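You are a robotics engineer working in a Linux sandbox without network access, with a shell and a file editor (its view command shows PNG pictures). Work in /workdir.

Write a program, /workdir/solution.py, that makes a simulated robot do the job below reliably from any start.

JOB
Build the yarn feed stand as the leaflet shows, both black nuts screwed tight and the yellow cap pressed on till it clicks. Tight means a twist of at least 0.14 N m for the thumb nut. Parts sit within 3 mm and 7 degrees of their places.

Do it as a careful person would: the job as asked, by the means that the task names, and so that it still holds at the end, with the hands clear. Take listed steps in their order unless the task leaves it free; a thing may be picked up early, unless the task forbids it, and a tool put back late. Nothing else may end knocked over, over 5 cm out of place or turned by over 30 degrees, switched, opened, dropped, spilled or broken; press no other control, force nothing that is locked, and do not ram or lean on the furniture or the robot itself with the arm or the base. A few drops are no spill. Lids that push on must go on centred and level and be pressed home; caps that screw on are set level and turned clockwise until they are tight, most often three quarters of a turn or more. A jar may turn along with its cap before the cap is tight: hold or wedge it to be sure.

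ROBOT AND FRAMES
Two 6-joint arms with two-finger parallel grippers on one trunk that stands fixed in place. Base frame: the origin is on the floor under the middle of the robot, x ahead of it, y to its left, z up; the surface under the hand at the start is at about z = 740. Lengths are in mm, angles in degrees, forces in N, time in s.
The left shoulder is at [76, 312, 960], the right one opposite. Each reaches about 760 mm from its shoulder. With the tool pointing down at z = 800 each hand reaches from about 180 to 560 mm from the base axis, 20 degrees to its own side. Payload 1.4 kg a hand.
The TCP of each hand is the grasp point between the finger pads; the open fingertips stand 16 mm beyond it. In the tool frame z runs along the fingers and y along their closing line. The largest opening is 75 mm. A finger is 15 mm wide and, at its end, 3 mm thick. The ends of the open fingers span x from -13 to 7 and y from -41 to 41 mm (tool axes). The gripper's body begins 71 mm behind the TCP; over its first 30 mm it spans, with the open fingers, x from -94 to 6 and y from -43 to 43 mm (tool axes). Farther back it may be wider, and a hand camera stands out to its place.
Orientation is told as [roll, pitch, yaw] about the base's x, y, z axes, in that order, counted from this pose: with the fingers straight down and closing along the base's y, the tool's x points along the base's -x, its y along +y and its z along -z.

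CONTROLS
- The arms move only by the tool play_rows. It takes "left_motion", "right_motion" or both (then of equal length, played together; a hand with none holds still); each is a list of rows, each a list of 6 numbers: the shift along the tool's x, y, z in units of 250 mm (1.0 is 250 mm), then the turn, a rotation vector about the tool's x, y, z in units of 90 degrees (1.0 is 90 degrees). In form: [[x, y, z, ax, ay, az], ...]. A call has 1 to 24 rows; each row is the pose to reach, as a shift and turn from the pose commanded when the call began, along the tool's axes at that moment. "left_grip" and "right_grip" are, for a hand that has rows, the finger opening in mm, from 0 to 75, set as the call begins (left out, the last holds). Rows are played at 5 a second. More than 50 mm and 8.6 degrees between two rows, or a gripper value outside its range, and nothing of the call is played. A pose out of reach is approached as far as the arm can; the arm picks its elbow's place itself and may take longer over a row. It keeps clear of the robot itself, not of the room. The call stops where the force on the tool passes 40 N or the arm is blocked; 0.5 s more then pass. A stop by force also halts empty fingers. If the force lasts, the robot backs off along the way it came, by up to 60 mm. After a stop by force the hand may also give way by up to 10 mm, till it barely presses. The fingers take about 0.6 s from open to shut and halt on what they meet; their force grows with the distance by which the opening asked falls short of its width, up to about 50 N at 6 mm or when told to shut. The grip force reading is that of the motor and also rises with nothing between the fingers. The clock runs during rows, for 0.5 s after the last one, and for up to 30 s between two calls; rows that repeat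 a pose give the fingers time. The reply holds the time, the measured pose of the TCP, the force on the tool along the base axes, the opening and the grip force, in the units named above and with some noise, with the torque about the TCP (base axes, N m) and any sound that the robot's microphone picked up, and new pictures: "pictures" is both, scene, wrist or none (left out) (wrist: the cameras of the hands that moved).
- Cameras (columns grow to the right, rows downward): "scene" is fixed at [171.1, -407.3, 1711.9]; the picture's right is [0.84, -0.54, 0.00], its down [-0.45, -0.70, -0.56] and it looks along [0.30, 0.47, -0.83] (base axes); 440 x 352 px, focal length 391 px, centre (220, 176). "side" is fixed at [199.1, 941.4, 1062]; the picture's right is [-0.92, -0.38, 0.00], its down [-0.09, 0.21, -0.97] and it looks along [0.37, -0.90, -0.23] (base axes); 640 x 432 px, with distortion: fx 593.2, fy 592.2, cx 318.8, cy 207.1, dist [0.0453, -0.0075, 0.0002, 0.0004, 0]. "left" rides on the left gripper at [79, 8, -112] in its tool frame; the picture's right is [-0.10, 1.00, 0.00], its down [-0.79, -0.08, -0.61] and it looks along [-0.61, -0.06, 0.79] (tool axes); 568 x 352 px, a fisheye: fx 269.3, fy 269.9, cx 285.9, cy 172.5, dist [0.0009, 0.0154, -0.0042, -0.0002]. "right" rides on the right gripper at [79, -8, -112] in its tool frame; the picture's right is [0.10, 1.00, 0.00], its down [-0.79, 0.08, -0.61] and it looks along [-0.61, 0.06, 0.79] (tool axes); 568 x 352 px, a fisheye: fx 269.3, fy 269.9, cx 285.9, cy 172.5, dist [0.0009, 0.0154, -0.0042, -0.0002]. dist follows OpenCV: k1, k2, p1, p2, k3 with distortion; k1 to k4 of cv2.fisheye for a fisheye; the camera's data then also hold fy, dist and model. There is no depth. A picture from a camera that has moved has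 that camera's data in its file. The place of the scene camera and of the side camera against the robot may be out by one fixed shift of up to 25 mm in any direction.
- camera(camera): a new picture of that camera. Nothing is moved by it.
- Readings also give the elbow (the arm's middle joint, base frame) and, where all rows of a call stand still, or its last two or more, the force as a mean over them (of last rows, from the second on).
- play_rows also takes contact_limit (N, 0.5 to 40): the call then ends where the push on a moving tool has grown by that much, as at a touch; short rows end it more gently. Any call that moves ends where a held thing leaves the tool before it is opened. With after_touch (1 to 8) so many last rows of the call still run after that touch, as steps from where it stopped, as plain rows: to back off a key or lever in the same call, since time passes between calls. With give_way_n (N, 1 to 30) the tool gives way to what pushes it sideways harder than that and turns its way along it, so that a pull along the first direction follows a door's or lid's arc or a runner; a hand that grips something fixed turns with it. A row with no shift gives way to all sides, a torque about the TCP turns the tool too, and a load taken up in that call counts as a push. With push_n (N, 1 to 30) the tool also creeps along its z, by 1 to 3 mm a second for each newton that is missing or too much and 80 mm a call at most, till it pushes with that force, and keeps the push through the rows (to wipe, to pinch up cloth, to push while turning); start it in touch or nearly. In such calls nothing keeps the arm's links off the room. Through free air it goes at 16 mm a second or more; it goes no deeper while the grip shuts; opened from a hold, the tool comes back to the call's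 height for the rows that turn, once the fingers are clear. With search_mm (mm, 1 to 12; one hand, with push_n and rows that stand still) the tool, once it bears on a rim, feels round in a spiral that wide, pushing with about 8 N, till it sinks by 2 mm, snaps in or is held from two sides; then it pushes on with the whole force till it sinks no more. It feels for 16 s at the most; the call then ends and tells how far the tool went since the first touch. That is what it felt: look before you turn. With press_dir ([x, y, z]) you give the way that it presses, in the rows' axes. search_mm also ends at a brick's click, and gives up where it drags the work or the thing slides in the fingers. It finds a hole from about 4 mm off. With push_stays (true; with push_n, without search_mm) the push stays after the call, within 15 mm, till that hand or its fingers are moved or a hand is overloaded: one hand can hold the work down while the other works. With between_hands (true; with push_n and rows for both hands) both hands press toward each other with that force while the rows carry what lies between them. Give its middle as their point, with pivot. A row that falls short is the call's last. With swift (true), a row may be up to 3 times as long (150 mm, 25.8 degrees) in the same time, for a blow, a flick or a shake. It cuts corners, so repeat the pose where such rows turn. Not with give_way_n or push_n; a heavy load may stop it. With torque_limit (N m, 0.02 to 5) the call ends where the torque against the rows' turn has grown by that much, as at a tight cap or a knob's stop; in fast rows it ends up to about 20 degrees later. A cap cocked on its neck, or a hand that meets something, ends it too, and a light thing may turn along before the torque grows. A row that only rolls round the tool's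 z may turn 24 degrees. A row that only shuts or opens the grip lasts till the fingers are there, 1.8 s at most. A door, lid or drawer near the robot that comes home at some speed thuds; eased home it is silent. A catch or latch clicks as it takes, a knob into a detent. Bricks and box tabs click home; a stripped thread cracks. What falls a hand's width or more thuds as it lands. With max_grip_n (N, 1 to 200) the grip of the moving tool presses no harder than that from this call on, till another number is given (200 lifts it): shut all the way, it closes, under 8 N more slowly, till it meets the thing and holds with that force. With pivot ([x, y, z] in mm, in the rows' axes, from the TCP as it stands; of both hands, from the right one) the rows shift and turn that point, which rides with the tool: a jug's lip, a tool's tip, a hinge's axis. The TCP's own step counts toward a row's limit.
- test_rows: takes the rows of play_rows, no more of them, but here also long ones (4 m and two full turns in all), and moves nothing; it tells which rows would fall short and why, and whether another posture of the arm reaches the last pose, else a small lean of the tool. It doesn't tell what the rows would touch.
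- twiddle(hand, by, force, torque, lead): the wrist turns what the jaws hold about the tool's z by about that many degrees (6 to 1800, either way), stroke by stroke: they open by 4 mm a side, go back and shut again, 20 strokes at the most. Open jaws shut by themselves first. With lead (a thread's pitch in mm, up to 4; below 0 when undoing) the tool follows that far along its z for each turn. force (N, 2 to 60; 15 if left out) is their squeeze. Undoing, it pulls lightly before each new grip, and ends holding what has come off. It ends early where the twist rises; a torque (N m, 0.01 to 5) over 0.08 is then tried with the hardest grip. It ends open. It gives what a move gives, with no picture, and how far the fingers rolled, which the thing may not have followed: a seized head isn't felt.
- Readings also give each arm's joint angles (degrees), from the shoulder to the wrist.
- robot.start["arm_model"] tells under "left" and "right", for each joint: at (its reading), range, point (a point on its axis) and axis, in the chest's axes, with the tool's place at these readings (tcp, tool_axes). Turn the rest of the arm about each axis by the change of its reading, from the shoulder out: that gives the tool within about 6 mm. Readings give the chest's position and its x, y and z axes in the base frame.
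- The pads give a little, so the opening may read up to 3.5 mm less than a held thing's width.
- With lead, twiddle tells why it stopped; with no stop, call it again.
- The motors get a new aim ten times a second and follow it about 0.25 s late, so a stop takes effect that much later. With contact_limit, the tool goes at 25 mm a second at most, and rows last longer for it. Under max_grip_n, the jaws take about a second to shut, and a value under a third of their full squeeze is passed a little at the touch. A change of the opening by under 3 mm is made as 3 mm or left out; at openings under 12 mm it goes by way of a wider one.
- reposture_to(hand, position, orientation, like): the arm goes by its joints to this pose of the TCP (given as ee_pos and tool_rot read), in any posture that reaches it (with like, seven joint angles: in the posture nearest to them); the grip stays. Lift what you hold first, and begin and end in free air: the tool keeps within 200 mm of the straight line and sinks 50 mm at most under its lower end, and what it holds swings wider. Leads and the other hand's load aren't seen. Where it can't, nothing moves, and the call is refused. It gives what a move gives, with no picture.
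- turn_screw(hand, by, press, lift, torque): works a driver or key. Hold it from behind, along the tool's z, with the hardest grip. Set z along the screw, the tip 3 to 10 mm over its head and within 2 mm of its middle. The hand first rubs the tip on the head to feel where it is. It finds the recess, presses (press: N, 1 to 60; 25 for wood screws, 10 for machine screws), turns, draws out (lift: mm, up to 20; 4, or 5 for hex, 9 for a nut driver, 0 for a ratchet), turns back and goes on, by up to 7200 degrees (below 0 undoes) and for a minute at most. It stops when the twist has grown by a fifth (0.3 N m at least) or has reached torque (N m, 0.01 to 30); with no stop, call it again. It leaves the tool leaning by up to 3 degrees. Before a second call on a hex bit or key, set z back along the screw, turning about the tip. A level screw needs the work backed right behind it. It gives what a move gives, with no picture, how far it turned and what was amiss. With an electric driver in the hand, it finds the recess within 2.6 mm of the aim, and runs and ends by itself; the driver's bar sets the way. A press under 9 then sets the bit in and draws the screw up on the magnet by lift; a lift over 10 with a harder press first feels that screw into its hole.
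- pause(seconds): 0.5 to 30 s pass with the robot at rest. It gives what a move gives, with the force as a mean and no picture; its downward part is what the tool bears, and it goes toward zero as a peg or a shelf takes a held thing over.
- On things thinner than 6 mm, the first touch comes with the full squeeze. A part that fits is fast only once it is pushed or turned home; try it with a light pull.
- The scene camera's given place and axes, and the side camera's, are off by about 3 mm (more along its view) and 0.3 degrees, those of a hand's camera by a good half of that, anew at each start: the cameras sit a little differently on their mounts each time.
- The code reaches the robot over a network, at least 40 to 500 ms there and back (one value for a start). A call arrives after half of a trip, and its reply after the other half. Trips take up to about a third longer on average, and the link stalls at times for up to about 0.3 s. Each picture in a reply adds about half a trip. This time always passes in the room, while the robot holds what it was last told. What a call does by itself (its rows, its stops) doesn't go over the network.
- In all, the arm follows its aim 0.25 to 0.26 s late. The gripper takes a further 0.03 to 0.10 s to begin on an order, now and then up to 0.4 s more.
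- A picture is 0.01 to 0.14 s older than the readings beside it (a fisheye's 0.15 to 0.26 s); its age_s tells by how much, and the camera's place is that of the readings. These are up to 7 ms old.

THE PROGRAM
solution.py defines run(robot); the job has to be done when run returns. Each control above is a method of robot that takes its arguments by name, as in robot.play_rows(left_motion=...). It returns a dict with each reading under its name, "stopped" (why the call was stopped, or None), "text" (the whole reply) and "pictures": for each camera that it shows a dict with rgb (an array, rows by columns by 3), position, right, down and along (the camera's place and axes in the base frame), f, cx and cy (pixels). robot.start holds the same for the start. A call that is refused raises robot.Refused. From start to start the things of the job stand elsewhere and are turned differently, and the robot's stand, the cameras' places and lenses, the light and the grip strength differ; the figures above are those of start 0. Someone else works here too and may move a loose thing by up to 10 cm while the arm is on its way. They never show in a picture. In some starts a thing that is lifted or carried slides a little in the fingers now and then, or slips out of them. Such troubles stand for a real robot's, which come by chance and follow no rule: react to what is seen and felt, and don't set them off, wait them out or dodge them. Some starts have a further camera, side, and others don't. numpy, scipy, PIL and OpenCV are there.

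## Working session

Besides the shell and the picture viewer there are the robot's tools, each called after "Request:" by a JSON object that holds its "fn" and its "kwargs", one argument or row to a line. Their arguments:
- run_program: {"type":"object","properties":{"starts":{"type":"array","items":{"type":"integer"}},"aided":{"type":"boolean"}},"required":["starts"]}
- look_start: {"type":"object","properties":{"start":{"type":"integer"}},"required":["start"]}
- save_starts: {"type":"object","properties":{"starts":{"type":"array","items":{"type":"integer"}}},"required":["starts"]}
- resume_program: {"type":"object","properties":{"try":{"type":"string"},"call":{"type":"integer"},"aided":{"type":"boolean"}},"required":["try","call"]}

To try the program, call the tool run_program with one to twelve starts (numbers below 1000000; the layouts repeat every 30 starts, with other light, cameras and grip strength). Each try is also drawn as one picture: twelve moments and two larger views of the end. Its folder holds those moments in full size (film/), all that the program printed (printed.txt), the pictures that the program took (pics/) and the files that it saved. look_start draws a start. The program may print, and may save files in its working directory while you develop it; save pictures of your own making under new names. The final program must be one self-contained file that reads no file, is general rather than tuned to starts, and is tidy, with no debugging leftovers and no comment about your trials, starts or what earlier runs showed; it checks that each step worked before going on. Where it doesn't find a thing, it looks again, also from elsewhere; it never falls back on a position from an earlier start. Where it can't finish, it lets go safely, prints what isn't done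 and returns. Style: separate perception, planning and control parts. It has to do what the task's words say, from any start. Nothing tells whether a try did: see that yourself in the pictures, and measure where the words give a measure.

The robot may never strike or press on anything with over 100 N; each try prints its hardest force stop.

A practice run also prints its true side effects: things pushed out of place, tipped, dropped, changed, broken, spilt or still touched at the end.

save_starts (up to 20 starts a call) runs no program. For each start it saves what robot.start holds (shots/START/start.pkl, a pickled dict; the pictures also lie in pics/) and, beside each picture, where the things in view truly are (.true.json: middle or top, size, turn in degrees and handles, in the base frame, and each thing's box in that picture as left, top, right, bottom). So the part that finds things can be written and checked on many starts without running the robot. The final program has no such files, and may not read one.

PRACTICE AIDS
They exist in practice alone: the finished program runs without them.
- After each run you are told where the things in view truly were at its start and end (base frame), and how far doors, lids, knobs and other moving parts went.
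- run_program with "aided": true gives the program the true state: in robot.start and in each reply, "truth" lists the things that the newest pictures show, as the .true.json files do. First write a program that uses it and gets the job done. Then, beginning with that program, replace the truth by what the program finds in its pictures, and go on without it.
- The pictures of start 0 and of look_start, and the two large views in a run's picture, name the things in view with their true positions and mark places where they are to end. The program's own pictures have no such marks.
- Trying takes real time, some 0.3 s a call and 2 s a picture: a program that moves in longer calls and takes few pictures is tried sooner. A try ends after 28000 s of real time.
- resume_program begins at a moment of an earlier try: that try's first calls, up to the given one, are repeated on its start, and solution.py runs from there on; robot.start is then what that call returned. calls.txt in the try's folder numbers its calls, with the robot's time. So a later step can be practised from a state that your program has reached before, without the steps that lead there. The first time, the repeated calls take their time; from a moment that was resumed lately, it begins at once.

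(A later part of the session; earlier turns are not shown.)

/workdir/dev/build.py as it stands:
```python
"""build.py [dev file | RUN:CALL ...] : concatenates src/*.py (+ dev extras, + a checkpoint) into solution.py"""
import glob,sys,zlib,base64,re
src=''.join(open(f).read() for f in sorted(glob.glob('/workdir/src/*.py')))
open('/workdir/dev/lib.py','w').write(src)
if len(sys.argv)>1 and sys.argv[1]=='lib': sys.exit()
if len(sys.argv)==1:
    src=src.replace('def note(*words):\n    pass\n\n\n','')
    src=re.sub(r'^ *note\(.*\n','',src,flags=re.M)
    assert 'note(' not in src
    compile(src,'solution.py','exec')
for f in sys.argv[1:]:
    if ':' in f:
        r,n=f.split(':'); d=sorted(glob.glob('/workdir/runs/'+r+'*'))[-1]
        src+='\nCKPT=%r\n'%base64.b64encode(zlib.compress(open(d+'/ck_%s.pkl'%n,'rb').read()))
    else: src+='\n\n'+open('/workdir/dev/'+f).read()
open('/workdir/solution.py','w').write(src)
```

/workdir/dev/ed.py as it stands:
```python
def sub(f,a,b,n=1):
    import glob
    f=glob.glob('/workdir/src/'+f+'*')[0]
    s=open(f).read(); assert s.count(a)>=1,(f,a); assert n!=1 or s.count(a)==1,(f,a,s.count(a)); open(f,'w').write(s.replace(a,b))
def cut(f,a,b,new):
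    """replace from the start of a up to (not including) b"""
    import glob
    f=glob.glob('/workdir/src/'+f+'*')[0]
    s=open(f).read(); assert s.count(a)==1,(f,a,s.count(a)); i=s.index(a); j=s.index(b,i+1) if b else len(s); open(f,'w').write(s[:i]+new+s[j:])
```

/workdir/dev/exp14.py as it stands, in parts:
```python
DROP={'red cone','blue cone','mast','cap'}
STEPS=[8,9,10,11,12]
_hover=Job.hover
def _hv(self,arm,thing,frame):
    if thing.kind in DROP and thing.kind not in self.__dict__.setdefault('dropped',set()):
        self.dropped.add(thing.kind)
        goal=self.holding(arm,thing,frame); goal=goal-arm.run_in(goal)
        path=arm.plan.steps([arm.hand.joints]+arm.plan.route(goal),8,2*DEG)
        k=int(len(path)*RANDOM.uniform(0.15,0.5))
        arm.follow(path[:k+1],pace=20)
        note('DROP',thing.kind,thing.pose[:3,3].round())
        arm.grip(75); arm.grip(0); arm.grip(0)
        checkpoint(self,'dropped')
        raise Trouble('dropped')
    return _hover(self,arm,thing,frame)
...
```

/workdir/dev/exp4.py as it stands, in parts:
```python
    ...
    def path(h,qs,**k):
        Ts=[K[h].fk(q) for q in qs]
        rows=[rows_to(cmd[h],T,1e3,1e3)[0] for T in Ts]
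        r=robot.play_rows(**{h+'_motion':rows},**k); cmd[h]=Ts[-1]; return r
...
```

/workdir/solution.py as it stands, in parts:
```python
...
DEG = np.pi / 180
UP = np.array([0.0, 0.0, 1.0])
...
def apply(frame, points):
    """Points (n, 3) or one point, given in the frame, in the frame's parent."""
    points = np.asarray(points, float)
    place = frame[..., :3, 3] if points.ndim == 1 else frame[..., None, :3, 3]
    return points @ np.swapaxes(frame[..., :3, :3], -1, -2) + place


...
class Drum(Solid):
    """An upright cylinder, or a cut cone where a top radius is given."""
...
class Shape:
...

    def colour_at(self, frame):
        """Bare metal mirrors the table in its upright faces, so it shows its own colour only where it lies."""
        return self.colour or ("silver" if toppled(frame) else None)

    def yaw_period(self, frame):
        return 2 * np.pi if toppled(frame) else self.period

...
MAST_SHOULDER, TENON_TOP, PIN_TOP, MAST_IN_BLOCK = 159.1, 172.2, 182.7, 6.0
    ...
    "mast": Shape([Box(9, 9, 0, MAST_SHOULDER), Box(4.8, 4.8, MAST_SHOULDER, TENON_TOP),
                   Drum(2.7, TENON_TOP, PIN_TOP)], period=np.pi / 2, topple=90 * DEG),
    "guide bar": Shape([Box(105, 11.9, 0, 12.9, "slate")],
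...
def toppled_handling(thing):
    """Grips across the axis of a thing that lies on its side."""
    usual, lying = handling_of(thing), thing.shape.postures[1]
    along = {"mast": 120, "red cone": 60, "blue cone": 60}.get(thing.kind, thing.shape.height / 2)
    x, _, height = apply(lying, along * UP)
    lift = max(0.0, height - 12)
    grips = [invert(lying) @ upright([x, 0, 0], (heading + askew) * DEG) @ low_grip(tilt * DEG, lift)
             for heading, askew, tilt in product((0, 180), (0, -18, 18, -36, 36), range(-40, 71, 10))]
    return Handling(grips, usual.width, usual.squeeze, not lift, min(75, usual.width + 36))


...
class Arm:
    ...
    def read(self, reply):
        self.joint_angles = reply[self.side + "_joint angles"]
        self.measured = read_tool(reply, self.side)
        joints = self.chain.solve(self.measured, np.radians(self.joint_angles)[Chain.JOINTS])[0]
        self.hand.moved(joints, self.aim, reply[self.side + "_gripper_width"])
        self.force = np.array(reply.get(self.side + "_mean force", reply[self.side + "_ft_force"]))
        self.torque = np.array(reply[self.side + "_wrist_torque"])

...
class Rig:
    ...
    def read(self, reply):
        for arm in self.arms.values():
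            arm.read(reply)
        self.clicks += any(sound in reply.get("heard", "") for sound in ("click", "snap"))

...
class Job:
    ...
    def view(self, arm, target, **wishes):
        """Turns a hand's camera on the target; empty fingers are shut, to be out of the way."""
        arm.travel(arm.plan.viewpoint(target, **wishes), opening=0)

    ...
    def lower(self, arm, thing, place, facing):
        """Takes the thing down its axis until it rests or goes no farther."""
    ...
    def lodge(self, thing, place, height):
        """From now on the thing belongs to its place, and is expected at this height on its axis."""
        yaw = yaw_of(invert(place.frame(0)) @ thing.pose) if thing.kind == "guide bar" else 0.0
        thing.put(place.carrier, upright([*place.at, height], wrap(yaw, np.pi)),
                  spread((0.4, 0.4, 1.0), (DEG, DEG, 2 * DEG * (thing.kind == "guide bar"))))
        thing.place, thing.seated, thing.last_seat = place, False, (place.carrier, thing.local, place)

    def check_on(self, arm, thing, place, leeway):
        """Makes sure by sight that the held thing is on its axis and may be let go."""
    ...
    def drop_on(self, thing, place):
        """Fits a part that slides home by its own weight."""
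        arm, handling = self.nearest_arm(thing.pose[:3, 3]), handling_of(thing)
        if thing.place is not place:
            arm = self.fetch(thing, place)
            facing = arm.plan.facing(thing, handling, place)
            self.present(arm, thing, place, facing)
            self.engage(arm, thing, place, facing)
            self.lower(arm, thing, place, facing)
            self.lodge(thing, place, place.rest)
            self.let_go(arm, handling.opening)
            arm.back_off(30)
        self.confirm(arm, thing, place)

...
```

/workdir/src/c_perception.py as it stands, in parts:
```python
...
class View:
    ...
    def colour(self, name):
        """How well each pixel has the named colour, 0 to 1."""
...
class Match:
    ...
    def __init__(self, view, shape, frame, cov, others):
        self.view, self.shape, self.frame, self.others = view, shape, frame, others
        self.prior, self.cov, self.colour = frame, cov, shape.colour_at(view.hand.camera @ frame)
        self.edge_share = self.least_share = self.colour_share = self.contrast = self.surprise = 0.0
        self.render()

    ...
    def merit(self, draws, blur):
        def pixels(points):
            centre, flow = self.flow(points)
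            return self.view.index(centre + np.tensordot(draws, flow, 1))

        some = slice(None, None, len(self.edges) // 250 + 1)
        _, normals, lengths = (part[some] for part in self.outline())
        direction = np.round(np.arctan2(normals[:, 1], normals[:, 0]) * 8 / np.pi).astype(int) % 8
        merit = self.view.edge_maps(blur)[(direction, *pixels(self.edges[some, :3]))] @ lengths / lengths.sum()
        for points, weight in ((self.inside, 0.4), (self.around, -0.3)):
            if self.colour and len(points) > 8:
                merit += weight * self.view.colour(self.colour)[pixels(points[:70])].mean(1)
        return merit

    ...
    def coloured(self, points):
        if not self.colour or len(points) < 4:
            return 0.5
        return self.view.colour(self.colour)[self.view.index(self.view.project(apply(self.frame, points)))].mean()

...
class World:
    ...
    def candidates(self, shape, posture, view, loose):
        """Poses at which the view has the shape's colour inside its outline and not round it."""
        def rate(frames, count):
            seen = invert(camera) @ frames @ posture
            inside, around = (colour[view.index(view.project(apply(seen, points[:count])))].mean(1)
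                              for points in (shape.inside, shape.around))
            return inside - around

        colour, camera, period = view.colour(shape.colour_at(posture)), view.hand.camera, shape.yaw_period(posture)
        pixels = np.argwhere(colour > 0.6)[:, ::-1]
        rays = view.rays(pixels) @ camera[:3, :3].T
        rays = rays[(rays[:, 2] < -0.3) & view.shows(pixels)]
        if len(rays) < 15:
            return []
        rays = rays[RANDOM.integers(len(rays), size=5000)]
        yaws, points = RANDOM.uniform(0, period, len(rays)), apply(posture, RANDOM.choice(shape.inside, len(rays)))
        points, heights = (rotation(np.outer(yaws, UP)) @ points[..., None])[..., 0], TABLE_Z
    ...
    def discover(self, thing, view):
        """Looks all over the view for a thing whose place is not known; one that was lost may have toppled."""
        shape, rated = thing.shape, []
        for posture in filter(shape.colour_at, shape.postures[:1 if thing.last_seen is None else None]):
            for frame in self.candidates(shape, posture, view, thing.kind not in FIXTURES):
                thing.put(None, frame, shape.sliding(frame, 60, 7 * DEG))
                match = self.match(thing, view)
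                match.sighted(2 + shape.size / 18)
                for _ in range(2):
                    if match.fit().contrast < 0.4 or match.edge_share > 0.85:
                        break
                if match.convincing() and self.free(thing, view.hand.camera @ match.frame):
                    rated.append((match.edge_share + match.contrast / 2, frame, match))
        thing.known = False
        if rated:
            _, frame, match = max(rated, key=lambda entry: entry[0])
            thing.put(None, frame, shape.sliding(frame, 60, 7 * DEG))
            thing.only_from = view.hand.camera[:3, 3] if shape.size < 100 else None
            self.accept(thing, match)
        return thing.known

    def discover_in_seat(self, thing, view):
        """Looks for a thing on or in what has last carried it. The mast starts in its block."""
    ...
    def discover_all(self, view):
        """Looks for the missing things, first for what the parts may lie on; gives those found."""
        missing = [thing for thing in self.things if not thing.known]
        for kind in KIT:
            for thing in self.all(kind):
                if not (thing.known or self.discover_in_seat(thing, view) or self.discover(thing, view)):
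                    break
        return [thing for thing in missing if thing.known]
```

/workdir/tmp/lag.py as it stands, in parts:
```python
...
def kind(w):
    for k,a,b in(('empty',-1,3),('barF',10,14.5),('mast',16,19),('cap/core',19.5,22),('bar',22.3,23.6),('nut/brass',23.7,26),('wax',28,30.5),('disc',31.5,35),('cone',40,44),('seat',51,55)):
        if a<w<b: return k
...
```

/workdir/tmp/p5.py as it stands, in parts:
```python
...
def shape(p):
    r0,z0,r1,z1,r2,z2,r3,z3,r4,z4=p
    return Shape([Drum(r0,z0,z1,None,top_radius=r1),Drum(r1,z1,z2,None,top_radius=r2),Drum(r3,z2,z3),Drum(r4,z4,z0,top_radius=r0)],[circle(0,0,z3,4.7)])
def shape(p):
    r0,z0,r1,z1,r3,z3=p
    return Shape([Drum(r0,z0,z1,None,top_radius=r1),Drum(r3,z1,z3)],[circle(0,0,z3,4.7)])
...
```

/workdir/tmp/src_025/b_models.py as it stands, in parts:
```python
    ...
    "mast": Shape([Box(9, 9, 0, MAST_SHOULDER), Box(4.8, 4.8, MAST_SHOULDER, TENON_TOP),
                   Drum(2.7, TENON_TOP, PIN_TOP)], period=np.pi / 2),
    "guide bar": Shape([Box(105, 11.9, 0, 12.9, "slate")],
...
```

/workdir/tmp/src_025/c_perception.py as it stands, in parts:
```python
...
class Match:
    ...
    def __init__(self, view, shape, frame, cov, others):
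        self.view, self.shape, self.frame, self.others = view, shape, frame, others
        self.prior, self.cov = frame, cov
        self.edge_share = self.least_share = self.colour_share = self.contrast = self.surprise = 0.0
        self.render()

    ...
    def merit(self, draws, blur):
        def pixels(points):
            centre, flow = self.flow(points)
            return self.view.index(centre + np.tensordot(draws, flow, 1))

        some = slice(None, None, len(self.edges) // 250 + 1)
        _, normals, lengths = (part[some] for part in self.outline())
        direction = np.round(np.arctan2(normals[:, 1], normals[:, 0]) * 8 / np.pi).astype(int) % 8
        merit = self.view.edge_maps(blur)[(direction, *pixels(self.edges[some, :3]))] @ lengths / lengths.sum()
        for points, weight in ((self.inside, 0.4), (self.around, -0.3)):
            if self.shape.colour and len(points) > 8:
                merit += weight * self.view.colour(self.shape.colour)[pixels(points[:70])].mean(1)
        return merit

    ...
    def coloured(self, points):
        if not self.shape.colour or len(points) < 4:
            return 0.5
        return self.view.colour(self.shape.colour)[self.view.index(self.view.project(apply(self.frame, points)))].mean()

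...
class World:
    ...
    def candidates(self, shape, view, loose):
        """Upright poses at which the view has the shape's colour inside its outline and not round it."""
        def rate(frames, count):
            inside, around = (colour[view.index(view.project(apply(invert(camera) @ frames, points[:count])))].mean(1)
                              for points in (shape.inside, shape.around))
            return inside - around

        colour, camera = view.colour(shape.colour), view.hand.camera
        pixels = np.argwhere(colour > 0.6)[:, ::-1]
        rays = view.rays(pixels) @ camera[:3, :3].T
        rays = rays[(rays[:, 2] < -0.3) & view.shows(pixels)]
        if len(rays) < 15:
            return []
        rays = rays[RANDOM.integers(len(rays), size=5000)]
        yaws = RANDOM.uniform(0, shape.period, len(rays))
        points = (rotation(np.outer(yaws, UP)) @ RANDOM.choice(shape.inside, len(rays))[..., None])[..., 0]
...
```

```bash
cd /workdir && for s in 211 212 214 222; do echo "== $s"; sed -n '/checkpoint mast/,$p' runs/026_start$s/notes.txt | grep -v "search\|lifted\|checkpoint" | cut -c1-130 | head -28; done; for s in 211 212 213 214 215 218 221 222; do grep "DROP" runs/026_start$s/notes.txt | tr '\n' ' '; echo; done
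```

```text
== 211
[151 340] taker [np.float64(4.1), np.float64(inf)]
[151 340] plan right mast 70
[155 355] LOST mast [ 720. -138.  746.]
[155 355] TROUBLE the mast is not where it was
[163 370] taker [np.float64(3.8), np.float64(inf)]
[163 370] plan right mast 70
[168 383] take mast [2.77 0.83 0.55]
[170 388] take mast [ 0.88 -2.23  1.12]
[172 393] take mast [ 0.28 -1.23  0.96]
[174 395]   shut True 17.4 [114.44   1.2   38.54]
[183 411] DROP mast [ 707. -120.  811.]
[186 415] TROUBLE dropped
[189 419] LOST mast [ 719. -115.  827.]
[193 426] shifted right block [-6.2  1.5  0.   0.   0.   0.1] 0.60 5
[210 465] FOUND mast [567. 136. 762.]
[210 465] verify mast [567.26 136.44 762.49]
[212 470] verify mast [568.67 134.81 759.94]
[214 474] LOST mast [569. 135. 760.]
[240 533] shifted left base [-3.3 -1.6 -0.   0.   0.   0.2] 0.68 5
[242 537] FOUND mast [722. 216. 749.]
[242 537] verify mast [721.66 215.79 748.9 ]
[244 543] verify mast [735.6  214.61 743.43]
[246 548] LOST mast [736. 215. 743.]
[246 548] SKIP mast
[246 548] DONE
== 212
[170 413] taker [np.float64(1.3)]
[170 413] plan right mast 45
[176 432] take mast [ 0.79 -1.48  0.76]
[178 435]   shut True 17.4 [83.93  0.13 85.58]
[185 447] DROP mast [ 656. -168.  810.]
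[188 451] TROUBLE dropped
[193 461] held mast False True [83.88  0.13 85.6 ] 17.4 4.91
[195 466] held mast True True [91.3  -1.7  77.55] 17.4 1.73
[197 471] held mast True True [107.35  -3.11  58.13] 17.2 0.68
[198 476]    entered? [-5.72 35.42] -41.2 -41.2 [ 0.3 -1.5  5.7]
[199 481]    entered? [-0.11 16.32] -44.5 -44.5 [3.5 2.4 1.7]
[200 487]    entered? [-6.05  9.46] -44.9 -44.9 [1.6 2.  1. ]
[202 491] held mast True True [122.99  -2.89  39.04] 17.2 0.45
[203 496]    entered? [4.08 2.37] -3.6 -3.6 [-3.  -1.5  0.9]
[204 501]    entered? [2.81 1.66] -3.1 -3.1 [-1.6 -2.9  1.1]
[205 507]    entered? [-7.49  0.52] -3.5 -3.5 [-0.7 -1.9  0.3]
[208 514] shifted left mast [ 0.2 28.2 -4.4 12.  -0.1 -0.1] 0.30 2
[208 514] held mast True True [137.25  -3.11  14.34] 17.2 0.6
[209 518]    entered? [ 2.66 -3.35] 5.2 5.2 [-2.7 -0.3 -0.9]
[210 520]    lower [-3.19  4.48 22.6 ] [-3.23 -3.16  2.57]
[211 525]    rub [-1.77  5.91 23.38] [0.8 1.4 1.5]
[215 531] confirm False [0. 0. 0.] 0.0
[220 546] confirm False [0. 0. 0.] 0.0
[224 558] confirm False [0. 0. 0.] 0.0
[228 570] confirm False [0. 0. 0.] 0.0
[231 580] LOST mast [542.  42. 754.]
[231 580] TROUBLE the mast does not sit on the socket
[254 636] FOUND mast [563. 165. 761.]
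== 214
[162 397] taker [np.float64(1.4)]
[162 397] plan right mast 50
[168 418] take mast [3.78 0.28 1.14]
[170 423] take mast [ 2.15 -1.37  0.19]
[172 428] take mast [ 1.2  -2.05  0.58]
[174 433] take mast [ 0.4  -2.35  0.29]
[176 436]   shut True 17.5 [92.01  0.59 77.77]
[184 454] DROP mast [613. -39. 824.]
[187 458] TROUBLE dropped
[190 462] LOST mast [621. -33. 837.]
[210 514] FOUND mast [631. -17. 750.]
[210 514] verify mast [630.65 -17.15 750.03]
[212 520] LOST mast [631. -17. 750.]
[212 520] FOUND mast [701.  96. 752.]
[212 520] verify mast [701.37  95.96 752.21]
[215 530] LOST mast [701.  96. 752.]
[245 606] SKIP mast
[245 606] DONE
== 222
[158 354] taker [np.float64(3.7), np.float64(inf)]
[158 354] plan right mast 70
[162 367] shifted right mast [ 0.5 -0.1 -0.3  5.   0.   0. ] 0.65 47
[164 372] take mast [2.56 1.08 1.7 ]
[166 376] take mast [-7.25  0.59 -1.56]
[166 376] TROUBLE a pose is out of the right arm's reach
[170 382] taker [np.float64(4.2), np.float64(inf)]
[170 382] plan right mast 80
[174 390] take mast [ 2.9  -0.61  1.55]
[176 395] take mast [-1.54 -2.29  1.16]
[178 400] take mast [ 3.64 -1.69  1.36]
[180 404] take mast [ 0.56 -0.77  0.96]
[182 407]   shut True 17.5 [119.7    0.74  16.49]
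[190 422] DROP mast [687. -46. 821.]
[193 426] TROUBLE dropped
[196 429] LOST mast [695. -43. 836.]
[200 438] FOUND mast [717.  12. 749.]
[200 438] verify mast [717.23  11.71 748.61]
[203 447] verify mast [717.18  11.56 748.65]
[205 451] LOST mast [717.  12. 749.]
[225 501] FOUND mast [623. 132. 751.]
[225 501] verify mast [623.47 131.56 750.68]
[227 506] verify mast [623.32 131.76 750.68]
[229 510] LOST mast [624. 130. 748.]
[239 533] FOUND mast [718. 214. 746.]
[239 533] verify mast [717.79 214.41 745.62]
[241 538] verify mast [714.26 214.06 746.34]
[243 542] LOST mast [712. 214. 747.]
[69 160] DROP red cone [ 645. -172.  824.] [117 271] DROP blue cone [642. 152. 772.] [183 411] DROP mast [ 707. -120.  811.] 
[90 228] DROP red cone [ 675. -252. 1032.] [133 335] DROP blue cone [636. 216. 768.] [185 447] DROP mast [ 656. -168.  810.] 
[69 162] DROP red cone [ 639. -126. 1017.] [117 271] DROP blue cone [653. 225. 790.] [174 392] DROP mast [ 693. -172.  812.] 
[72 184] DROP red cone [ 578. -215.  842.] [121 304] DROP blue cone [601.  68. 820.] [184 454] DROP mast [613. -39. 824.] 
[70 165] DROP red cone [ 687. -225.  974.] [172 448] DROP blue cone [627. 204. 764.] [224 563] DROP mast [635. -72. 825.] 
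[80 199] DROP red cone [ 695. -112. 1003.] [179 494] DROP blue cone [609.  76. 778.] [231 620] DROP mast [685. -21. 822.] 
[82 189] DROP red cone [ 668.  -28. 1015.] [133 314] DROP blue cone [631. 197. 769.] [193 441] DROP mast [668. -10. 830.] 
[73 169] DROP red cone [ 728. -212.  944.] [122 279] DROP blue cone [625. 101. 859.] [190 422] DROP mast [687. -46. 821.] 
```

```bash
cd /workdir && ls runs/026_start222/ck_* | tr '\n' ' '; timeout 500 python3 dev/ov.py 026_start222 158 200 203 205 225 2>&1 | grep -i "mast\|Error" | head; grep -h -A14 "shut True 17" runs/025_*/notes.txt | grep -c lower; for f in runs/025_*/notes.txt; do sed -n '/checkpoint mast/,/checkpoint guide/p' $f | grep "lower\|   rub" | tail -1 | cut -c1-70; done
```

```text
runs/026_start222/ck_109.pkl runs/026_start222/ck_12.pkl runs/026_start222/ck_125.pkl runs/026_start222/ck_158.pkl runs/026_start222/ck_193.pkl runs/026_start222/ck_35.pkl runs/026_start222/ck_58.pkl runs/026_start222/ck_76.pkl mast: a pose is out of the right arm's reach
mast: dropped
200 right mast share 0.74 1.00 len 260 sur 39 moved [ 0.4 -4.9  1.5 -3.9 -0.5 11.1]
225 left mast share 0.89 0.97 len 301 sur 1 moved [-1.7 -2.5  2.2 -2.2  0.8  1.2]
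24
[578 1345]    lower [-0.37 -0.6  -0.04] [-1.83 -0.83  1.86]
[537 1278]    lower [-0.58 -0.39  0.69] [0.04 0.34 1.78]
[629 1673]    lower [-1.03 -0.09  0.43] [-0.99  0.78  4.12]
[553 1374]    lower [-0.68 -0.42  0.68] [-1.75 -0.06  1.84]
[561 1487]    lower [-0.9  -0.55 -0.27] [-1.07  0.35  2.92]
[515 1326]    lower [-0.32  0.39 -0.07] [-2.01 -0.39  2.61]
[491 1173]    lower [-0.45 -0.62  0.4 ] [-0.5  -0.11  2.88]
[521 1286]    lower [-1.43 -0.49  0.96] [0.9  1.7  3.87]
[505 1255]    lower [-1.09 -0.5   0.1 ] [-1.79 -0.33  2.  ]
[529 1241]    lower [-0.77  0.17 -0.1 ] [-0.76  0.57  2.08]
[572 1578]    lower [-0.76 -0.56  0.64] [-3.28 -1.22  2.23]
[477 1238]    lower [-0.37  0.09  0.41] [-1.42 -0.19  4.24]
```

View /workdir/tmp/m.png

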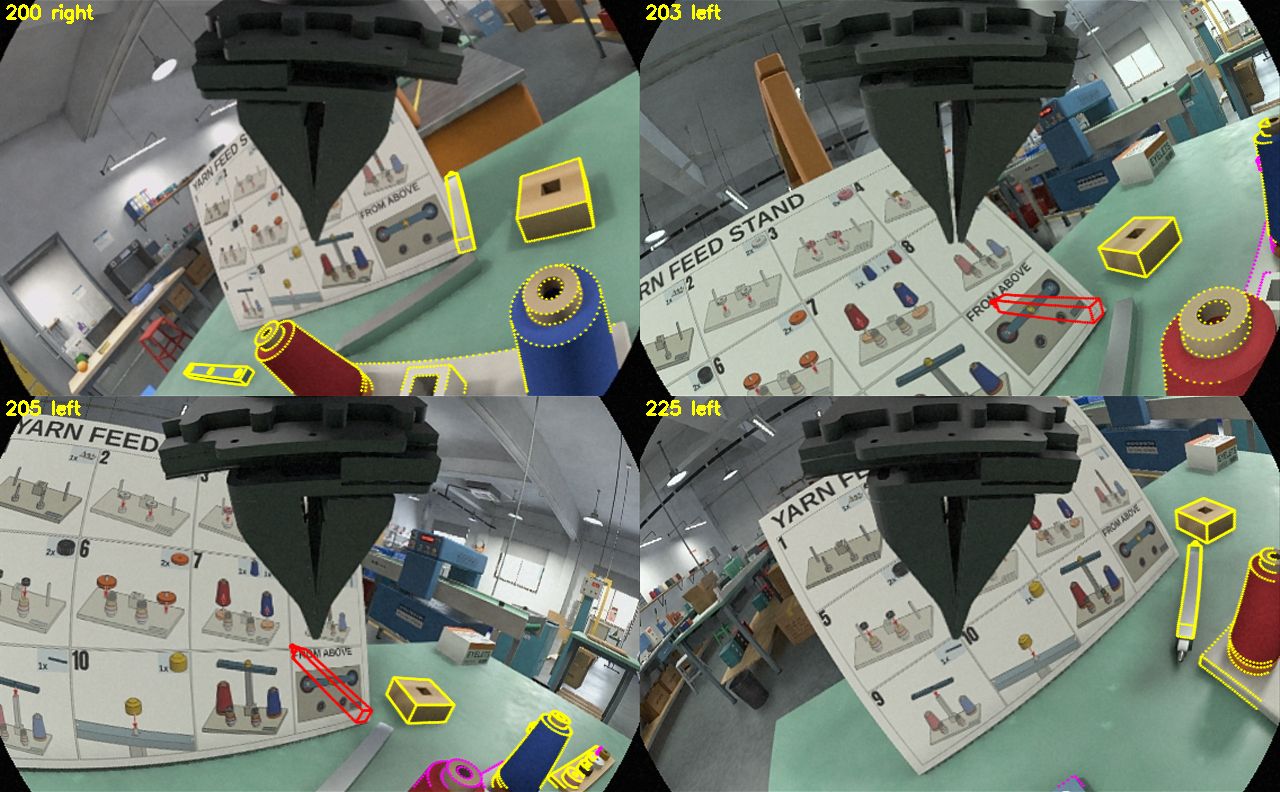

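```bash
cd /workdir && cat > tmp/e8.py <<'EOF'
import sys; sys.path.insert(0,'/workdir/dev')
from ed import *
cut('b','    def colour_at(','    def yaw_period(','')
sub('b','''Drum(2.7, TENON_TOP, PIN_TOP)], period=np.pi / 2, topple=90 * DEG),''','''Drum(2.7, TENON_TOP, PIN_TOP)], period=np.pi / 2),''')
sub('c','''        self.prior, self.cov, self.colour = frame, cov, shape.colour_at(view.hand.camera @ frame)
''','''        self.prior, self.cov = frame, cov
''')
sub('c','''            if self.colour and len(points) > 8:
                merit += weight * self.view.colour(self.colour)[''','''            if self.shape.colour and len(points) > 8:
                merit += weight * self.view.colour(self.shape.colour)[''')
sub('c','''        if not self.colour or len(points) < 4:
            return 0.5
        return self.view.colour(self.colour)[''','''        if not self.shape.colour or len(points) < 4:
            return 0.5
        return self.view.colour(self.shape.colour)[''')
sub('c','view.colour(shape.colour_at(posture))','view.colour(shape.colour)')
sub('c','filter(shape.colour_at, shape.postures[:1 if thing.last_seen is None else None])','shape.postures[:1 if thing.last_seen is None else None]')
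sub('c','''                if not (thing.known or self.discover_in_seat(thing, view) or self.discover(thing, view)):
''','''                if not (thing.known or self.discover_in_seat(thing, view)
                        or thing.shape.colour and self.discover(thing, view)):
''')
sub('d','''    along = {"mast": 120, "red cone": 60, "blue cone": 60}.get(thing.kind, thing.shape.height / 2)
    x, _, height = apply(lying, along * UP)
''','''    x, _, height = apply(lying, (60 if thing.kind.endswith("cone") else thing.shape.height / 2) * UP)
''')
sub('f','''            self.lower(arm, thing, place, facing)
            self.lodge(thing, place, place.rest)
''','''            self.lower(arm, thing, place, facing)
            if thing is self.mast:
                self.check_on(arm, thing, place, leeway=8)
            self.lodge(thing, place, place.rest)
''')
s=open('/workdir/dev/exp14.py').read()
s=s.replace("DROP={'red cone','blue cone','mast','cap'}","DROP={'cap','tension disc','thumb nut','wax ring','guide bar'}").replace("STEPS=[8,9,10,11,12]","STEPS=[0,1,2,3,12,13,14]").replace("uniform(0.15,0.5)","uniform(0.2,0.6)")
open('/workdir/dev/exp14.py','w').write(s)
EOF
python3 tmp/e8.py && python3 dev/build.py harness.py exp12.py exp14.py && python3 -c "compile(open('solution.py').read(),'s','exec')"; grep -n "def discover_in_seat" -A14 src/c_perception.py
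```

```text
641:    def discover_in_seat(self, thing, view):
642-        """Looks for a thing on or in what has last carried it. The mast starts in its block."""
643-        if thing.last_seat and thing.last_seat[0].known:
644-            carrier, local, place = thing.last_seat
645-            thing.put(carrier, local, spread(0.3, DEG))
646-            if thing.last_seen is not None:
647-                match = self.match(thing, view, thing.play()).fit()
648-                thing.known = match.confirmed() and match.length > 3 * thing.shape.size and match.edge_share > 0.75
649-                if thing.known:
650-                    thing.place = place
651-                    thing.loosen(thing.play())
652-                    self.accept(thing, match)
653-        return thing.known
654-
655-    def relocate(self, fixture, view):
```

Request:
{"fn": "run_program", "kwargs": {
  "starts": [223,224,225,226,227,228,229,234],
  "aided": true
}}

```text
start 223: the program ran to its end; ended at 1234 s after 555 calls; force stops 0; side effects: none; picture: runs/027_start223/film.png
truly, at the start (base frame, mm): feed stand base middle [507.0, 27.0, 779.0], turned -89.0 degrees; tension disc middle [388.0, 336.0, 752.0], turned -87.0 degrees; wax ring middle [393.0, 226.0, 754.0], turned -87.0 degrees; brass weight middle [385.0, 391.0, 753.0], turned -87.0 degrees; cone seat middle [513.0, 251.0, 745.0], turned -98.0 degrees; yarn cone middle [706.0, -261.0, 785.0], turned -66.0 degrees; tension disc middle [365.0, -177.0, 752.0], turned -98.0 degrees; wax ring middle [379.0, -67.0, 754.0], turned -98.0 degrees; brass weight middle [358.0, -231.0, 753.0], turned -98.0 degrees; cone seat middle [662.0, -42.0, 745.0], turned -81.0 degrees; yarn cone middle [637.0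, 234.0, 785.0], turned -75.0 degrees; square mast middle [677.0, -131.0, 837.0], turned -75.0 degrees; guide bar middle [575.0, 393.0, 747.0], turned -89.0 degrees; thumb nut middle [390.0, 281.0, 754.0], turned -87.0 degrees; thumb nut middle [372.0, -122.0, 754.0], turned -98.0 degrees; mast cap middle [505.0, -285.0, 748.0], turned -64.0 degrees
truly, at the end (base frame, mm): feed stand base middle [507.0, 27.0, 779.0], turned -89.0 degrees; tension disc middle [466.0, 72.0, 770.0], turned -98.0 degrees; wax ring middle [466.0, 72.0, 781.0], turned 165.0 degrees; brass weight middle [383.0, 390.0, 753.0], turned -88.0 degrees; cone seat middle [513.0, 251.0, 745.0], turned -98.0 degrees; yarn cone middle [706.0, -261.0, 785.0], turned -66.0 degrees; tension disc middle [467.0, -18.0, 770.0], turned -78.0 degrees; wax ring middle [467.0, -18.0, 781.0], turned -100.0 degrees; brass weight middle [357.0, -232.0, 753.0], turned -97.0 degrees; cone seat middle [662.0, -42.0, 745.0], turned -81.0 degrees; yarn cone middle [637.0, 234.0, 785.0], turned -75.0 degrees; square mast middle [542.0, 28.0, 846.0], turned -90.0 degrees; guide bar middle [347.0, -19.0, 752.0], turned 73.0 degrees; thumb nut middle [386.0, 280.0, 754.0], turned -88.0 degrees; thumb nut middle [371.0, -123.0, 754.0], turned -97.0 degrees; mast cap middle [629.0, -180.0, 748.0], turned -109.0 degrees
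tension disc: dropped
wax ring: dropped
guide bar: dropped
cap: dropped
cap: the cap is not where it was
cap: the cap is not where it was
cap: the cap is not where it was
cap: the cap is not where it was
cap: the cap is not where it was
cap: the cap is not where it was
cap: the cap is not where it was
cap: the cap is not where it was
cap: the cap is not where it was
cap: the cap is not where it was
cap: the cap is not where it was

start 224: the program ran to its end; ended at 1268 s after 538 calls; force stops 0; side effects: none; picture: runs/027_start224/film.png
truly, at the start (base frame, mm): feed stand base middle [505.0, 30.0, 779.0], turned -90.0 degrees; tension disc middle [419.0, 314.0, 752.0], turned -91.0 degrees; wax ring middle [418.0, 204.0, 754.0], turned -91.0 degrees; brass weight middle [420.0, 369.0, 753.0], turned -91.0 degrees; cone seat middle [642.0, 150.0, 745.0], turned -113.0 degrees; yarn cone middle [644.0, -245.0, 785.0], turned -108.0 degrees; tension disc middle [362.0, -135.0, 752.0], turned -72.0 degrees; wax ring middle [329.0, -30.0, 754.0], turned -72.0 degrees; brass weight middle [379.0, -187.0, 753.0], turned -72.0 degrees; cone seat middle [459.0, -164.0, 745.0], turned -94.0 degrees; yarn cone middle [636.0, 292.0, 785.0], turned -78.0 degrees; square mast middle [685.0, -140.0, 837.0], turned -95.0 degrees; guide bar middle [496.0, 300.0, 747.0], turned -86.0 degrees; thumb nut middle [418.0, 259.0, 754.0], turned -91.0 degrees; thumb nut middle [345.0, -83.0, 754.0], turned -72.0 degrees; mast cap middle [601.0, -177.0, 748.0], turned -52.0 degrees
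truly, at the end (base frame, mm): feed stand base middle [505.0, 30.0, 779.0], turned -90.0 degrees; tension disc middle [449.0, 246.0, 750.0], turned -101.0 degrees; wax ring middle [466.0, 75.0, 772.0], turned -115.0 degrees; brass weight middle [418.0, 370.0, 753.0], turned -91.0 degrees; cone seat middle [642.0, 150.0, 745.0], turned -113.0 degrees; yarn cone middle [644.0, -245.0, 785.0], turned -108.0 degrees; tension disc middle [362.0, -135.0, 752.0], turned -72.0 degrees; wax ring middle [465.0, 75.0, 784.0], turned -83.0 degrees; brass weight middle [379.0, -187.0, 753.0], turned -72.0 degrees; cone seat middle [459.0, -164.0, 745.0], turned -94.0 degrees; yarn cone middle [636.0, 292.0, 785.0], turned -78.0 degrees; square mast middle [540.0, 30.0, 845.0], turned -90.0 degrees; guide bar middle [540.0, 30.0, 921.0], turned 91.0 degrees; thumb nut middle [416.0, 260.0, 754.0], turned -91.0 degrees; thumb nut middle [345.0, -83.0, 754.0], turned -72.0 degrees; mast cap middle [540.0, 30.0, 936.0], turned 29.0 degrees
tension disc: dropped
wax ring: dropped
wax ring: the wax ring does not sit on the left post
wax ring: no wax ring is to be seen
wax ring: no wax ring is to be seen
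wax ring: no wax ring is to be seen
wax ring: no wax ring is to be seen
wax ring: no wax ring is to be seen
wax ring: no wax ring is to be seen
wax ring: no wax ring is to be seen
wax ring: no wax ring is to be seen
wax ring: no wax ring is to be seen
wax ring: no wax ring is to be seen
wax ring: no wax ring is to be seen
wax ring: no wax ring is to be seen
guide bar: dropped
cap: dropped
cap: the cap has not clicked

start 225: the program ran to its end; ended at 1110 s after 457 calls; force stops 8, the hardest at 42 N; side effects: none; picture: runs/027_start225/film.png
truly, at the start (base frame, mm): feed stand base middle [546.0, 27.0, 779.0], turned -92.0 degrees; tension disc middle [388.0, 314.0, 752.0], turned -85.0 degrees; wax ring middle [398.0, 205.0, 754.0], turned -85.0 degrees; brass weight middle [383.0, 369.0, 753.0], turned -85.0 degrees; cone seat middle [641.0, 216.0, 745.0], turned -91.0 degrees; yarn cone middle [684.0, -214.0, 785.0], turned -97.0 degrees; tension disc middle [360.0, -186.0, 752.0], turned -96.0 degrees; wax ring middle [370.0, -76.0, 754.0], turned -96.0 degrees; brass weight middle [354.0, -240.0, 753.0], turned -96.0 degrees; cone seat middle [570.0, -160.0, 745.0], turned -75.0 degrees; yarn cone middle [543.0, 294.0, 785.0], turned -61.0 degrees; square mast middle [712.0, -112.0, 837.0], turned -87.0 degrees; guide bar middle [461.0, 327.0, 747.0], turned -90.0 degrees; thumb nut middle [393.0, 259.0, 754.0], turned -85.0 degrees; thumb nut middle [365.0, -131.0, 754.0], turned -96.0 degrees; mast cap middle [449.0, -176.0, 748.0], turned -52.0 degrees
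truly, at the end (base frame, mm): feed stand base middle [546.0, 27.0, 779.0], turned -92.0 degrees; tension disc middle [507.0, 73.0, 770.0], turned -126.0 degrees; wax ring middle [507.0, 73.0, 781.0], turned -82.0 degrees; brass weight middle [381.0, 369.0, 753.0], turned -85.0 degrees; cone seat middle [641.0, 216.0, 745.0], turned -91.0 degrees; yarn cone middle [684.0, -214.0, 785.0], turned -97.0 degrees; tension disc middle [504.0, -16.0, 770.0], turned -81.0 degrees; wax ring middle [505.0, -17.0, 781.0], turned -105.0 degrees; brass weight middle [354.0, -241.0, 753.0], turned -95.0 degrees; cone seat middle [577.0, -172.0, 745.0], turned -74.0 degrees; yarn cone middle [543.0, 294.0, 785.0], turned -60.0 degrees; square mast middle [581.0, 26.0, 845.0], turned -92.0 degrees; guide bar middle [581.0, 26.0, 921.0], turned 83.0 degrees; thumb nut middle [391.0, 260.0, 754.0], turned -85.0 degrees; thumb nut middle [365.0, -131.0, 754.0], turned -95.0 degrees; mast cap middle [581.0, 26.0, 936.0], turned -126.0 degrees
tension disc: dropped
wax ring: dropped
guide bar: dropped
cap: dropped
cap: the fingers did not get the cap
cap: the right arm did not finish a move: stopped in row 9 (right hand): the force on the tool passed its limit at 42 N (the readings are from after the stop); the commanded pose is now the measured one
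cap: the right arm did not finish a move: stopped in row 8 (right hand): the force on the tool passed its limit at 40 N (the readings are from after the stop); the commanded pose is now the measured one
cap: the right arm did not finish a move: stopped in row 7 (right hand): the force on the tool passed its limit at 40 N (the readings are from after the stop); the commanded pose is now the measured one
cap: the right arm did not finish a move: stopped in row 8 (right hand): the force on the tool passed its limit at 40 N (the readings are from after the stop); the commanded pose is now the measured one
cap: the right arm did not finish a move: stopped in row 7 (right hand): the force on the tool passed its limit at 40 N (the readings are from after the stop); the commanded pose is now the measured one
cap: the right arm did not finish a move: stopped in row 8 (right hand): the force on the tool passed its limit at 40 N (the readings are from after the stop); the commanded pose is now the measured one
cap: the right arm did not finish a move: stopped in row 8 (right hand): the force on the tool passed its limit at 40 N (the readings are from after the stop); the commanded pose is now the measured one
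cap: the right arm did not finish a move: stopped in row 8 (right hand): the force on the tool passed its limit at 40 N (the readings are from after the stop); the commanded pose is now the measured one

start 226: the program ran to its end; ended at 1241 s after 458 calls; force stops 0; side effects: none; picture: runs/027_start226/film.png
truly, at the start (base frame, mm): feed stand base middle [516.0, 29.0, 779.0], turned -94.0 degrees; tension disc middle [404.0, 350.0, 752.0], turned -84.0 degrees; wax ring middle [416.0, 240.0, 754.0], turned -84.0 degrees; brass weight middle [398.0, 404.0, 753.0], turned -84.0 degrees; cone seat middle [643.0, 148.0, 745.0], turned -89.0 degrees; yarn cone middle [626.0, -297.0, 785.0], turned -124.0 degrees; tension disc middle [443.0, -286.0, 752.0], turned -111.0 degrees; wax ring middle [484.0, -184.0, 754.0], turned -111.0 degrees; brass weight middle [423.0, -337.0, 753.0], turned -111.0 degrees; cone seat middle [567.0, -171.0, 745.0], turned -102.0 degrees; yarn cone middle [640.0, 276.0, 785.0], turned -74.0 degrees; square mast middle [674.0, -140.0, 837.0], turned -115.0 degrees; guide bar middle [537.0, 385.0, 747.0], turned -76.0 degrees; thumb nut middle [410.0, 295.0, 754.0], turned -84.0 degrees; thumb nut middle [464.0, -235.0, 754.0], turned -111.0 degrees; mast cap middle [555.0, -280.0, 748.0], turned -80.0 degrees
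truly, at the end (base frame, mm): feed stand base middle [516.0, 29.0, 779.0], turned -94.0 degrees; tension disc middle [479.0, 77.0, 770.0], turned -111.0 degrees; wax ring middle [479.0, 78.0, 781.0], turned 30.0 degrees; brass weight middle [396.0, 404.0, 753.0], turned -84.0 degrees; cone seat middle [643.0, 148.0, 745.0], turned -89.0 degrees; yarn cone middle [626.0, -297.0, 785.0], turned -124.0 degrees; tension disc middle [473.0, -13.0, 770.0], turned -87.0 degrees; wax ring middle [472.0, -13.0, 781.0], turned -87.0 degrees; brass weight middle [423.0, -338.0, 753.0], turned -111.0 degrees; cone seat middle [567.0, -171.0, 745.0], turned -102.0 degrees; yarn cone middle [640.0, 276.0, 785.0], turned -74.0 degrees; square mast middle [550.0, 27.0, 845.0], turned -94.0 degrees; guide bar middle [550.0, 27.0, 921.0], turned -93.0 degrees; thumb nut middle [408.0, 295.0, 754.0], turned -84.0 degrees; thumb nut middle [463.0, -236.0, 754.0], turned -111.0 degrees; mast cap middle [550.0, 27.0, 936.0], turned -45.0 degrees
tension disc: dropped
wax ring: dropped
guide bar: dropped
guide bar: the bar does not go over the tenon
guide bar: the bar does not go over the tenon
cap: dropped

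start 227: the program ran to its end; ended at 1199 s after 593 calls; force stops 0; side effects: none; picture: runs/027_start227/film.png
truly, at the start (base frame, mm): feed stand base middle [511.0, 30.0, 779.0], turned -93.0 degrees; tension disc middle [356.0, 289.0, 752.0], turned -82.0 degrees; wax ring middle [371.0, 180.0, 754.0], turned -82.0 degrees; brass weight middle [348.0, 343.0, 753.0], turned -82.0 degrees; cone seat middle [645.0, 84.0, 745.0], turned -98.0 degrees; yarn cone middle [779.0, -136.0, 785.0], turned -91.0 degrees; tension disc middle [357.0, -179.0, 752.0], turned -98.0 degrees; wax ring middle [373.0, -70.0, 754.0], turned -98.0 degrees; brass weight middle [349.0, -234.0, 753.0], turned -98.0 degrees; cone seat middle [515.0, -164.0, 745.0], turned -109.0 degrees; yarn cone middle [639.0, 188.0, 785.0], turned -96.0 degrees; square mast middle [660.0, -163.0, 837.0], turned -116.0 degrees; guide bar middle [631.0, 406.0, 747.0], turned -86.0 degrees; thumb nut middle [363.0, 235.0, 754.0], turned -82.0 degrees; thumb nut middle [365.0, -125.0, 754.0], turned -98.0 degrees; mast cap middle [484.0, -239.0, 748.0], turned -105.0 degrees
truly, at the end (base frame, mm): feed stand base middle [511.0, 30.0, 779.0], turned -93.0 degrees; tension disc middle [474.0, 77.0, 770.0], turned -112.0 degrees; wax ring middle [473.0, 78.0, 781.0], turned -95.0 degrees; brass weight middle [348.0, 359.0, 753.0], turned -88.0 degrees; cone seat middle [645.0, 84.0, 745.0], turned -98.0 degrees; yarn cone middle [779.0, -136.0, 785.0], turned -91.0 degrees; tension disc middle [469.0, -13.0, 770.0], turned -87.0 degrees; wax ring middle [469.0, -13.0, 781.0], turned -101.0 degrees; brass weight middle [348.0, -234.0, 753.0], turned -99.0 degrees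; cone seat middle [515.0, -164.0, 745.0], turned -109.0 degrees; yarn cone middle [639.0, 188.0, 785.0], turned -96.0 degrees; square mast middle [546.0, 28.0, 846.0], turned -93.0 degrees; guide bar middle [368.0, -400.0, 747.0], turned 0.0 degrees; thumb nut middle [358.0, 252.0, 754.0], turned -84.0 degrees; thumb nut middle [365.0, -125.0, 754.0], turned -99.0 degrees; mast cap middle [569.0, -124.0, 751.0], turned -36.0 degrees
tension disc: dropped
wax ring: dropped
guide bar: dropped
guide bar: the hands cannot pass on the guide bar with this grip
guide bar: the right arm did not finish a move: stopped in row 3 (right hand): the held thing left the tool; the commanded pose is now the measured one
guide bar: the hands cannot pass on the guide bar with this grip
guide bar: the hands cannot pass on the guide bar with this grip
guide bar: the hands cannot pass on the guide bar with this grip
guide bar: the hands cannot pass on the guide bar with this grip
guide bar: the hands cannot pass on the guide bar with this grip
guide bar: the hands cannot pass on the guide bar with this grip
guide bar: the hands cannot pass on the guide bar with this grip
guide bar: the hands cannot pass on the guide bar with this grip
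guide bar: the hands cannot pass on the guide bar with this grip
cap: the cap is not where it was
cap: the cap is not where it was
cap: the cap is not where it was
cap: the cap is not where it was
cap: the cap is not where it was
cap: the cap is not where it was
cap: the cap is not where it was
cap: the cap is not where it was
cap: dropped

start 228: the program ran to its end; ended at 1245 s after 496 calls; force stops 0; side effects: none; picture: runs/027_start228/film.png
truly, at the start (base frame, mm): feed stand base middle [501.0, 28.0, 779.0], turned -87.0 degrees; tension disc middle [412.0, 333.0, 752.0], turned -58.0 degrees; wax ring middle [470.0, 239.0, 754.0], turned -58.0 degrees; brass weight middle [383.0, 380.0, 753.0], turned -58.0 degrees; cone seat middle [570.0, 216.0, 745.0], turned -93.0 degrees; yarn cone middle [633.0, -251.0, 785.0], turned -128.0 degrees; tension disc middle [466.0, -263.0, 752.0], turned -87.0 degrees; wax ring middle [460.0, -153.0, 754.0], turned -87.0 degrees; brass weight middle [469.0, -318.0, 753.0], turned -87.0 degrees; cone seat middle [542.0, -185.0, 745.0], turned -87.0 degrees; yarn cone middle [653.0, 175.0, 785.0], turned -57.0 degrees; square mast middle [676.0, -99.0, 837.0], turned -125.0 degrees; guide bar middle [583.0, 379.0, 747.0], turned -65.0 degrees; thumb nut middle [441.0, 286.0, 754.0], turned -58.0 degrees; thumb nut middle [463.0, -208.0, 754.0], turned -87.0 degrees; mast cap middle [529.0, -264.0, 748.0], turned -78.0 degrees
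truly, at the end (base frame, mm): feed stand base middle [501.0, 28.0, 779.0], turned -87.0 degrees; tension disc middle [483.0, 281.0, 750.0], turned -54.0 degrees; wax ring middle [487.0, 205.0, 750.0], turned -73.0 degrees; brass weight middle [381.0, 380.0, 753.0], turned -59.0 degrees; cone seat middle [570.0, 216.0, 745.0], turned -93.0 degrees; yarn cone middle [633.0, -251.0, 785.0], turned -128.0 degrees; tension disc middle [466.0, -263.0, 752.0], turned -87.0 degrees; wax ring middle [460.0, -153.0, 754.0], turned -87.0 degrees; brass weight middle [469.0, -318.0, 753.0], turned -87.0 degrees; cone seat middle [542.0, -185.0, 745.0], turned -87.0 degrees; yarn cone middle [653.0, 175.0, 785.0], turned -57.0 degrees; square mast middle [536.0, 30.0, 845.0], turned -177.0 degrees; guide bar middle [588.0, -5.0, 759.0], turned 178.0 degrees; thumb nut middle [438.0, 286.0, 754.0], turned -59.0 degrees; thumb nut middle [463.0, -208.0, 754.0], turned -87.0 degrees; mast cap middle [536.0, 30.0, 936.0], turned -29.0 degrees
tension disc: dropped
wax ring: dropped
guide bar: dropped
guide bar: the guide bar is not where it was
guide bar: the guide bar is not where it was
guide bar: the guide bar is not where it was
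guide bar: the guide bar is not where it was
guide bar: the guide bar is not where it was
guide bar: the guide bar is not where it was
guide bar: the guide bar is not where it was
guide bar: the guide bar is not where it was
guide bar: the guide bar is not where it was
guide bar: the guide bar is not where it was
guide bar: the guide bar is not where it was
cap: dropped

start 229: the program ran to its end; ended at 791 s after 329 calls; force stops 0; side effects: none; picture: runs/027_start229/film.png
truly, at the start (base frame, mm): feed stand base middle [509.0, 33.0, 779.0], turned -87.0 degrees; tension disc middle [451.0, 342.0, 752.0], turned -108.0 degrees; wax ring middle [416.0, 237.0, 754.0], turned -108.0 degrees; brass weight middle [468.0, 394.0, 753.0], turned -108.0 degrees; cone seat middle [563.0, 214.0, 745.0], turned -89.0 degrees; yarn cone middle [683.0, -240.0, 785.0], turned -122.0 degrees; tension disc middle [395.0, -264.0, 752.0], turned -113.0 degrees; wax ring middle [438.0, -163.0, 754.0], turned -113.0 degrees; brass weight middle [374.0, -315.0, 753.0], turned -113.0 degrees; cone seat middle [585.0, -201.0, 745.0], turned -93.0 degrees; yarn cone middle [640.0, 195.0, 785.0], turned -76.0 degrees; square mast middle [701.0, -129.0, 837.0], turned -121.0 degrees; guide bar middle [561.0, 384.0, 747.0], turned -83.0 degrees; thumb nut middle [433.0, 289.0, 754.0], turned -108.0 degrees; thumb nut middle [417.0, -214.0, 754.0], turned -113.0 degrees; mast cap middle [547.0, -276.0, 748.0], turned -77.0 degrees
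truly, at the end (base frame, mm): feed stand base middle [509.0, 33.0, 779.0], turned -87.0 degrees; tension disc middle [466.0, 75.0, 770.0], turned -145.0 degrees; wax ring middle [466.0, 75.0, 781.0], turned -78.0 degrees; brass weight middle [466.0, 394.0, 753.0], turned -109.0 degrees; cone seat middle [563.0, 214.0, 745.0], turned -89.0 degrees; yarn cone middle [683.0, -240.0, 785.0], turned -122.0 degrees; tension disc middle [472.0, -14.0, 770.0], turned -92.0 degrees; wax ring middle [472.0, -15.0, 781.0], turned -95.0 degrees; brass weight middle [373.0, -315.0, 753.0], turned -113.0 degrees; cone seat middle [585.0, -201.0, 745.0], turned -93.0 degrees; yarn cone middle [640.0, 195.0, 785.0], turned -76.0 degrees; square mast middle [544.0, 35.0, 845.0], turned -177.0 degrees; guide bar middle [511.0, -2.0, 766.0], turned 97.0 degrees; thumb nut middle [431.0, 290.0, 754.0], turned -109.0 degrees; thumb nut middle [416.0, -213.0, 754.0], turned -113.0 degrees; mast cap middle [544.0, 35.0, 936.0], turned -40.0 degrees
tension disc: dropped
tension disc: the tension disc is not where it was
wax ring: dropped
guide bar: dropped
cap: dropped

start 234: the program ran to its end; ended at 1057 s after 451 calls; force stops 0; side effects: none; picture: runs/027_start234/film.png
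truly, at the start (base frame, mm): feed stand base middle [508.0, 36.0, 779.0], turned -88.0 degrees; tension disc middle [430.0, 332.0, 752.0], turned -114.0 degrees; wax ring middle [386.0, 231.0, 754.0], turned -114.0 degrees; brass weight middle [453.0, 382.0, 753.0], turned -114.0 degrees; cone seat middle [642.0, 179.0, 745.0], turned -93.0 degrees; yarn cone middle [618.0, -234.0, 785.0], turned -89.0 degrees; tension disc middle [411.0, -285.0, 752.0], turned -80.0 degrees; wax ring middle [392.0, -177.0, 754.0], turned -80.0 degrees; brass weight middle [421.0, -340.0, 753.0], turned -80.0 degrees; cone seat middle [519.0, -192.0, 745.0], turned -80.0 degrees; yarn cone middle [550.0, 304.0, 785.0], turned -111.0 degrees; square mast middle [672.0, -88.0, 837.0], turned -90.0 degrees; guide bar middle [628.0, 389.0, 747.0], turned -84.0 degrees; thumb nut middle [408.0, 282.0, 754.0], turned -114.0 degrees; thumb nut middle [402.0, -231.0, 754.0], turned -80.0 degrees; mast cap middle [523.0, -289.0, 748.0], turned -79.0 degrees
truly, at the end (base frame, mm): feed stand base middle [508.0, 36.0, 779.0], turned -88.0 degrees; tension disc middle [466.0, 79.0, 770.0], turned -143.0 degrees; wax ring middle [466.0, 79.0, 781.0], turned 17.0 degrees; brass weight middle [450.0, 383.0, 753.0], turned -114.0 degrees; cone seat middle [642.0, 179.0, 745.0], turned -93.0 degrees; yarn cone middle [618.0, -234.0, 785.0], turned -89.0 degrees; tension disc middle [470.0, -11.0, 770.0], turned -53.0 degrees; wax ring middle [469.0, -12.0, 781.0], turned -74.0 degrees; brass weight middle [421.0, -340.0, 753.0], turned -80.0 degrees; cone seat middle [519.0, -192.0, 745.0], turned -80.0 degrees; yarn cone middle [556.0, 303.0, 785.0], turned -102.0 degrees; square mast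 middle [542.0, 37.0, 845.0], turned -88.0 degrees; guide bar middle [542.0, 37.0, 921.0], turned -87.0 degrees; thumb nut middle [405.0, 283.0, 754.0], turned -114.0 degrees; thumb nut middle [401.0, -232.0, 754.0], turned -80.0 degrees; mast cap middle [542.0, 37.0, 936.0], turned -58.0 degrees
tension disc: dropped
wax ring: dropped
wax ring: the fingers did not get the wax ring
wax ring: the wax ring is not where it was
wax ring: the fingers did not get the wax ring
guide bar: dropped
guide bar: the fingers did not get the guide bar
guide bar: the fingers did not get the guide bar
guide bar: the fingers did not get the guide bar
guide bar: the fingers did not get the guide bar
cap: dropped
```

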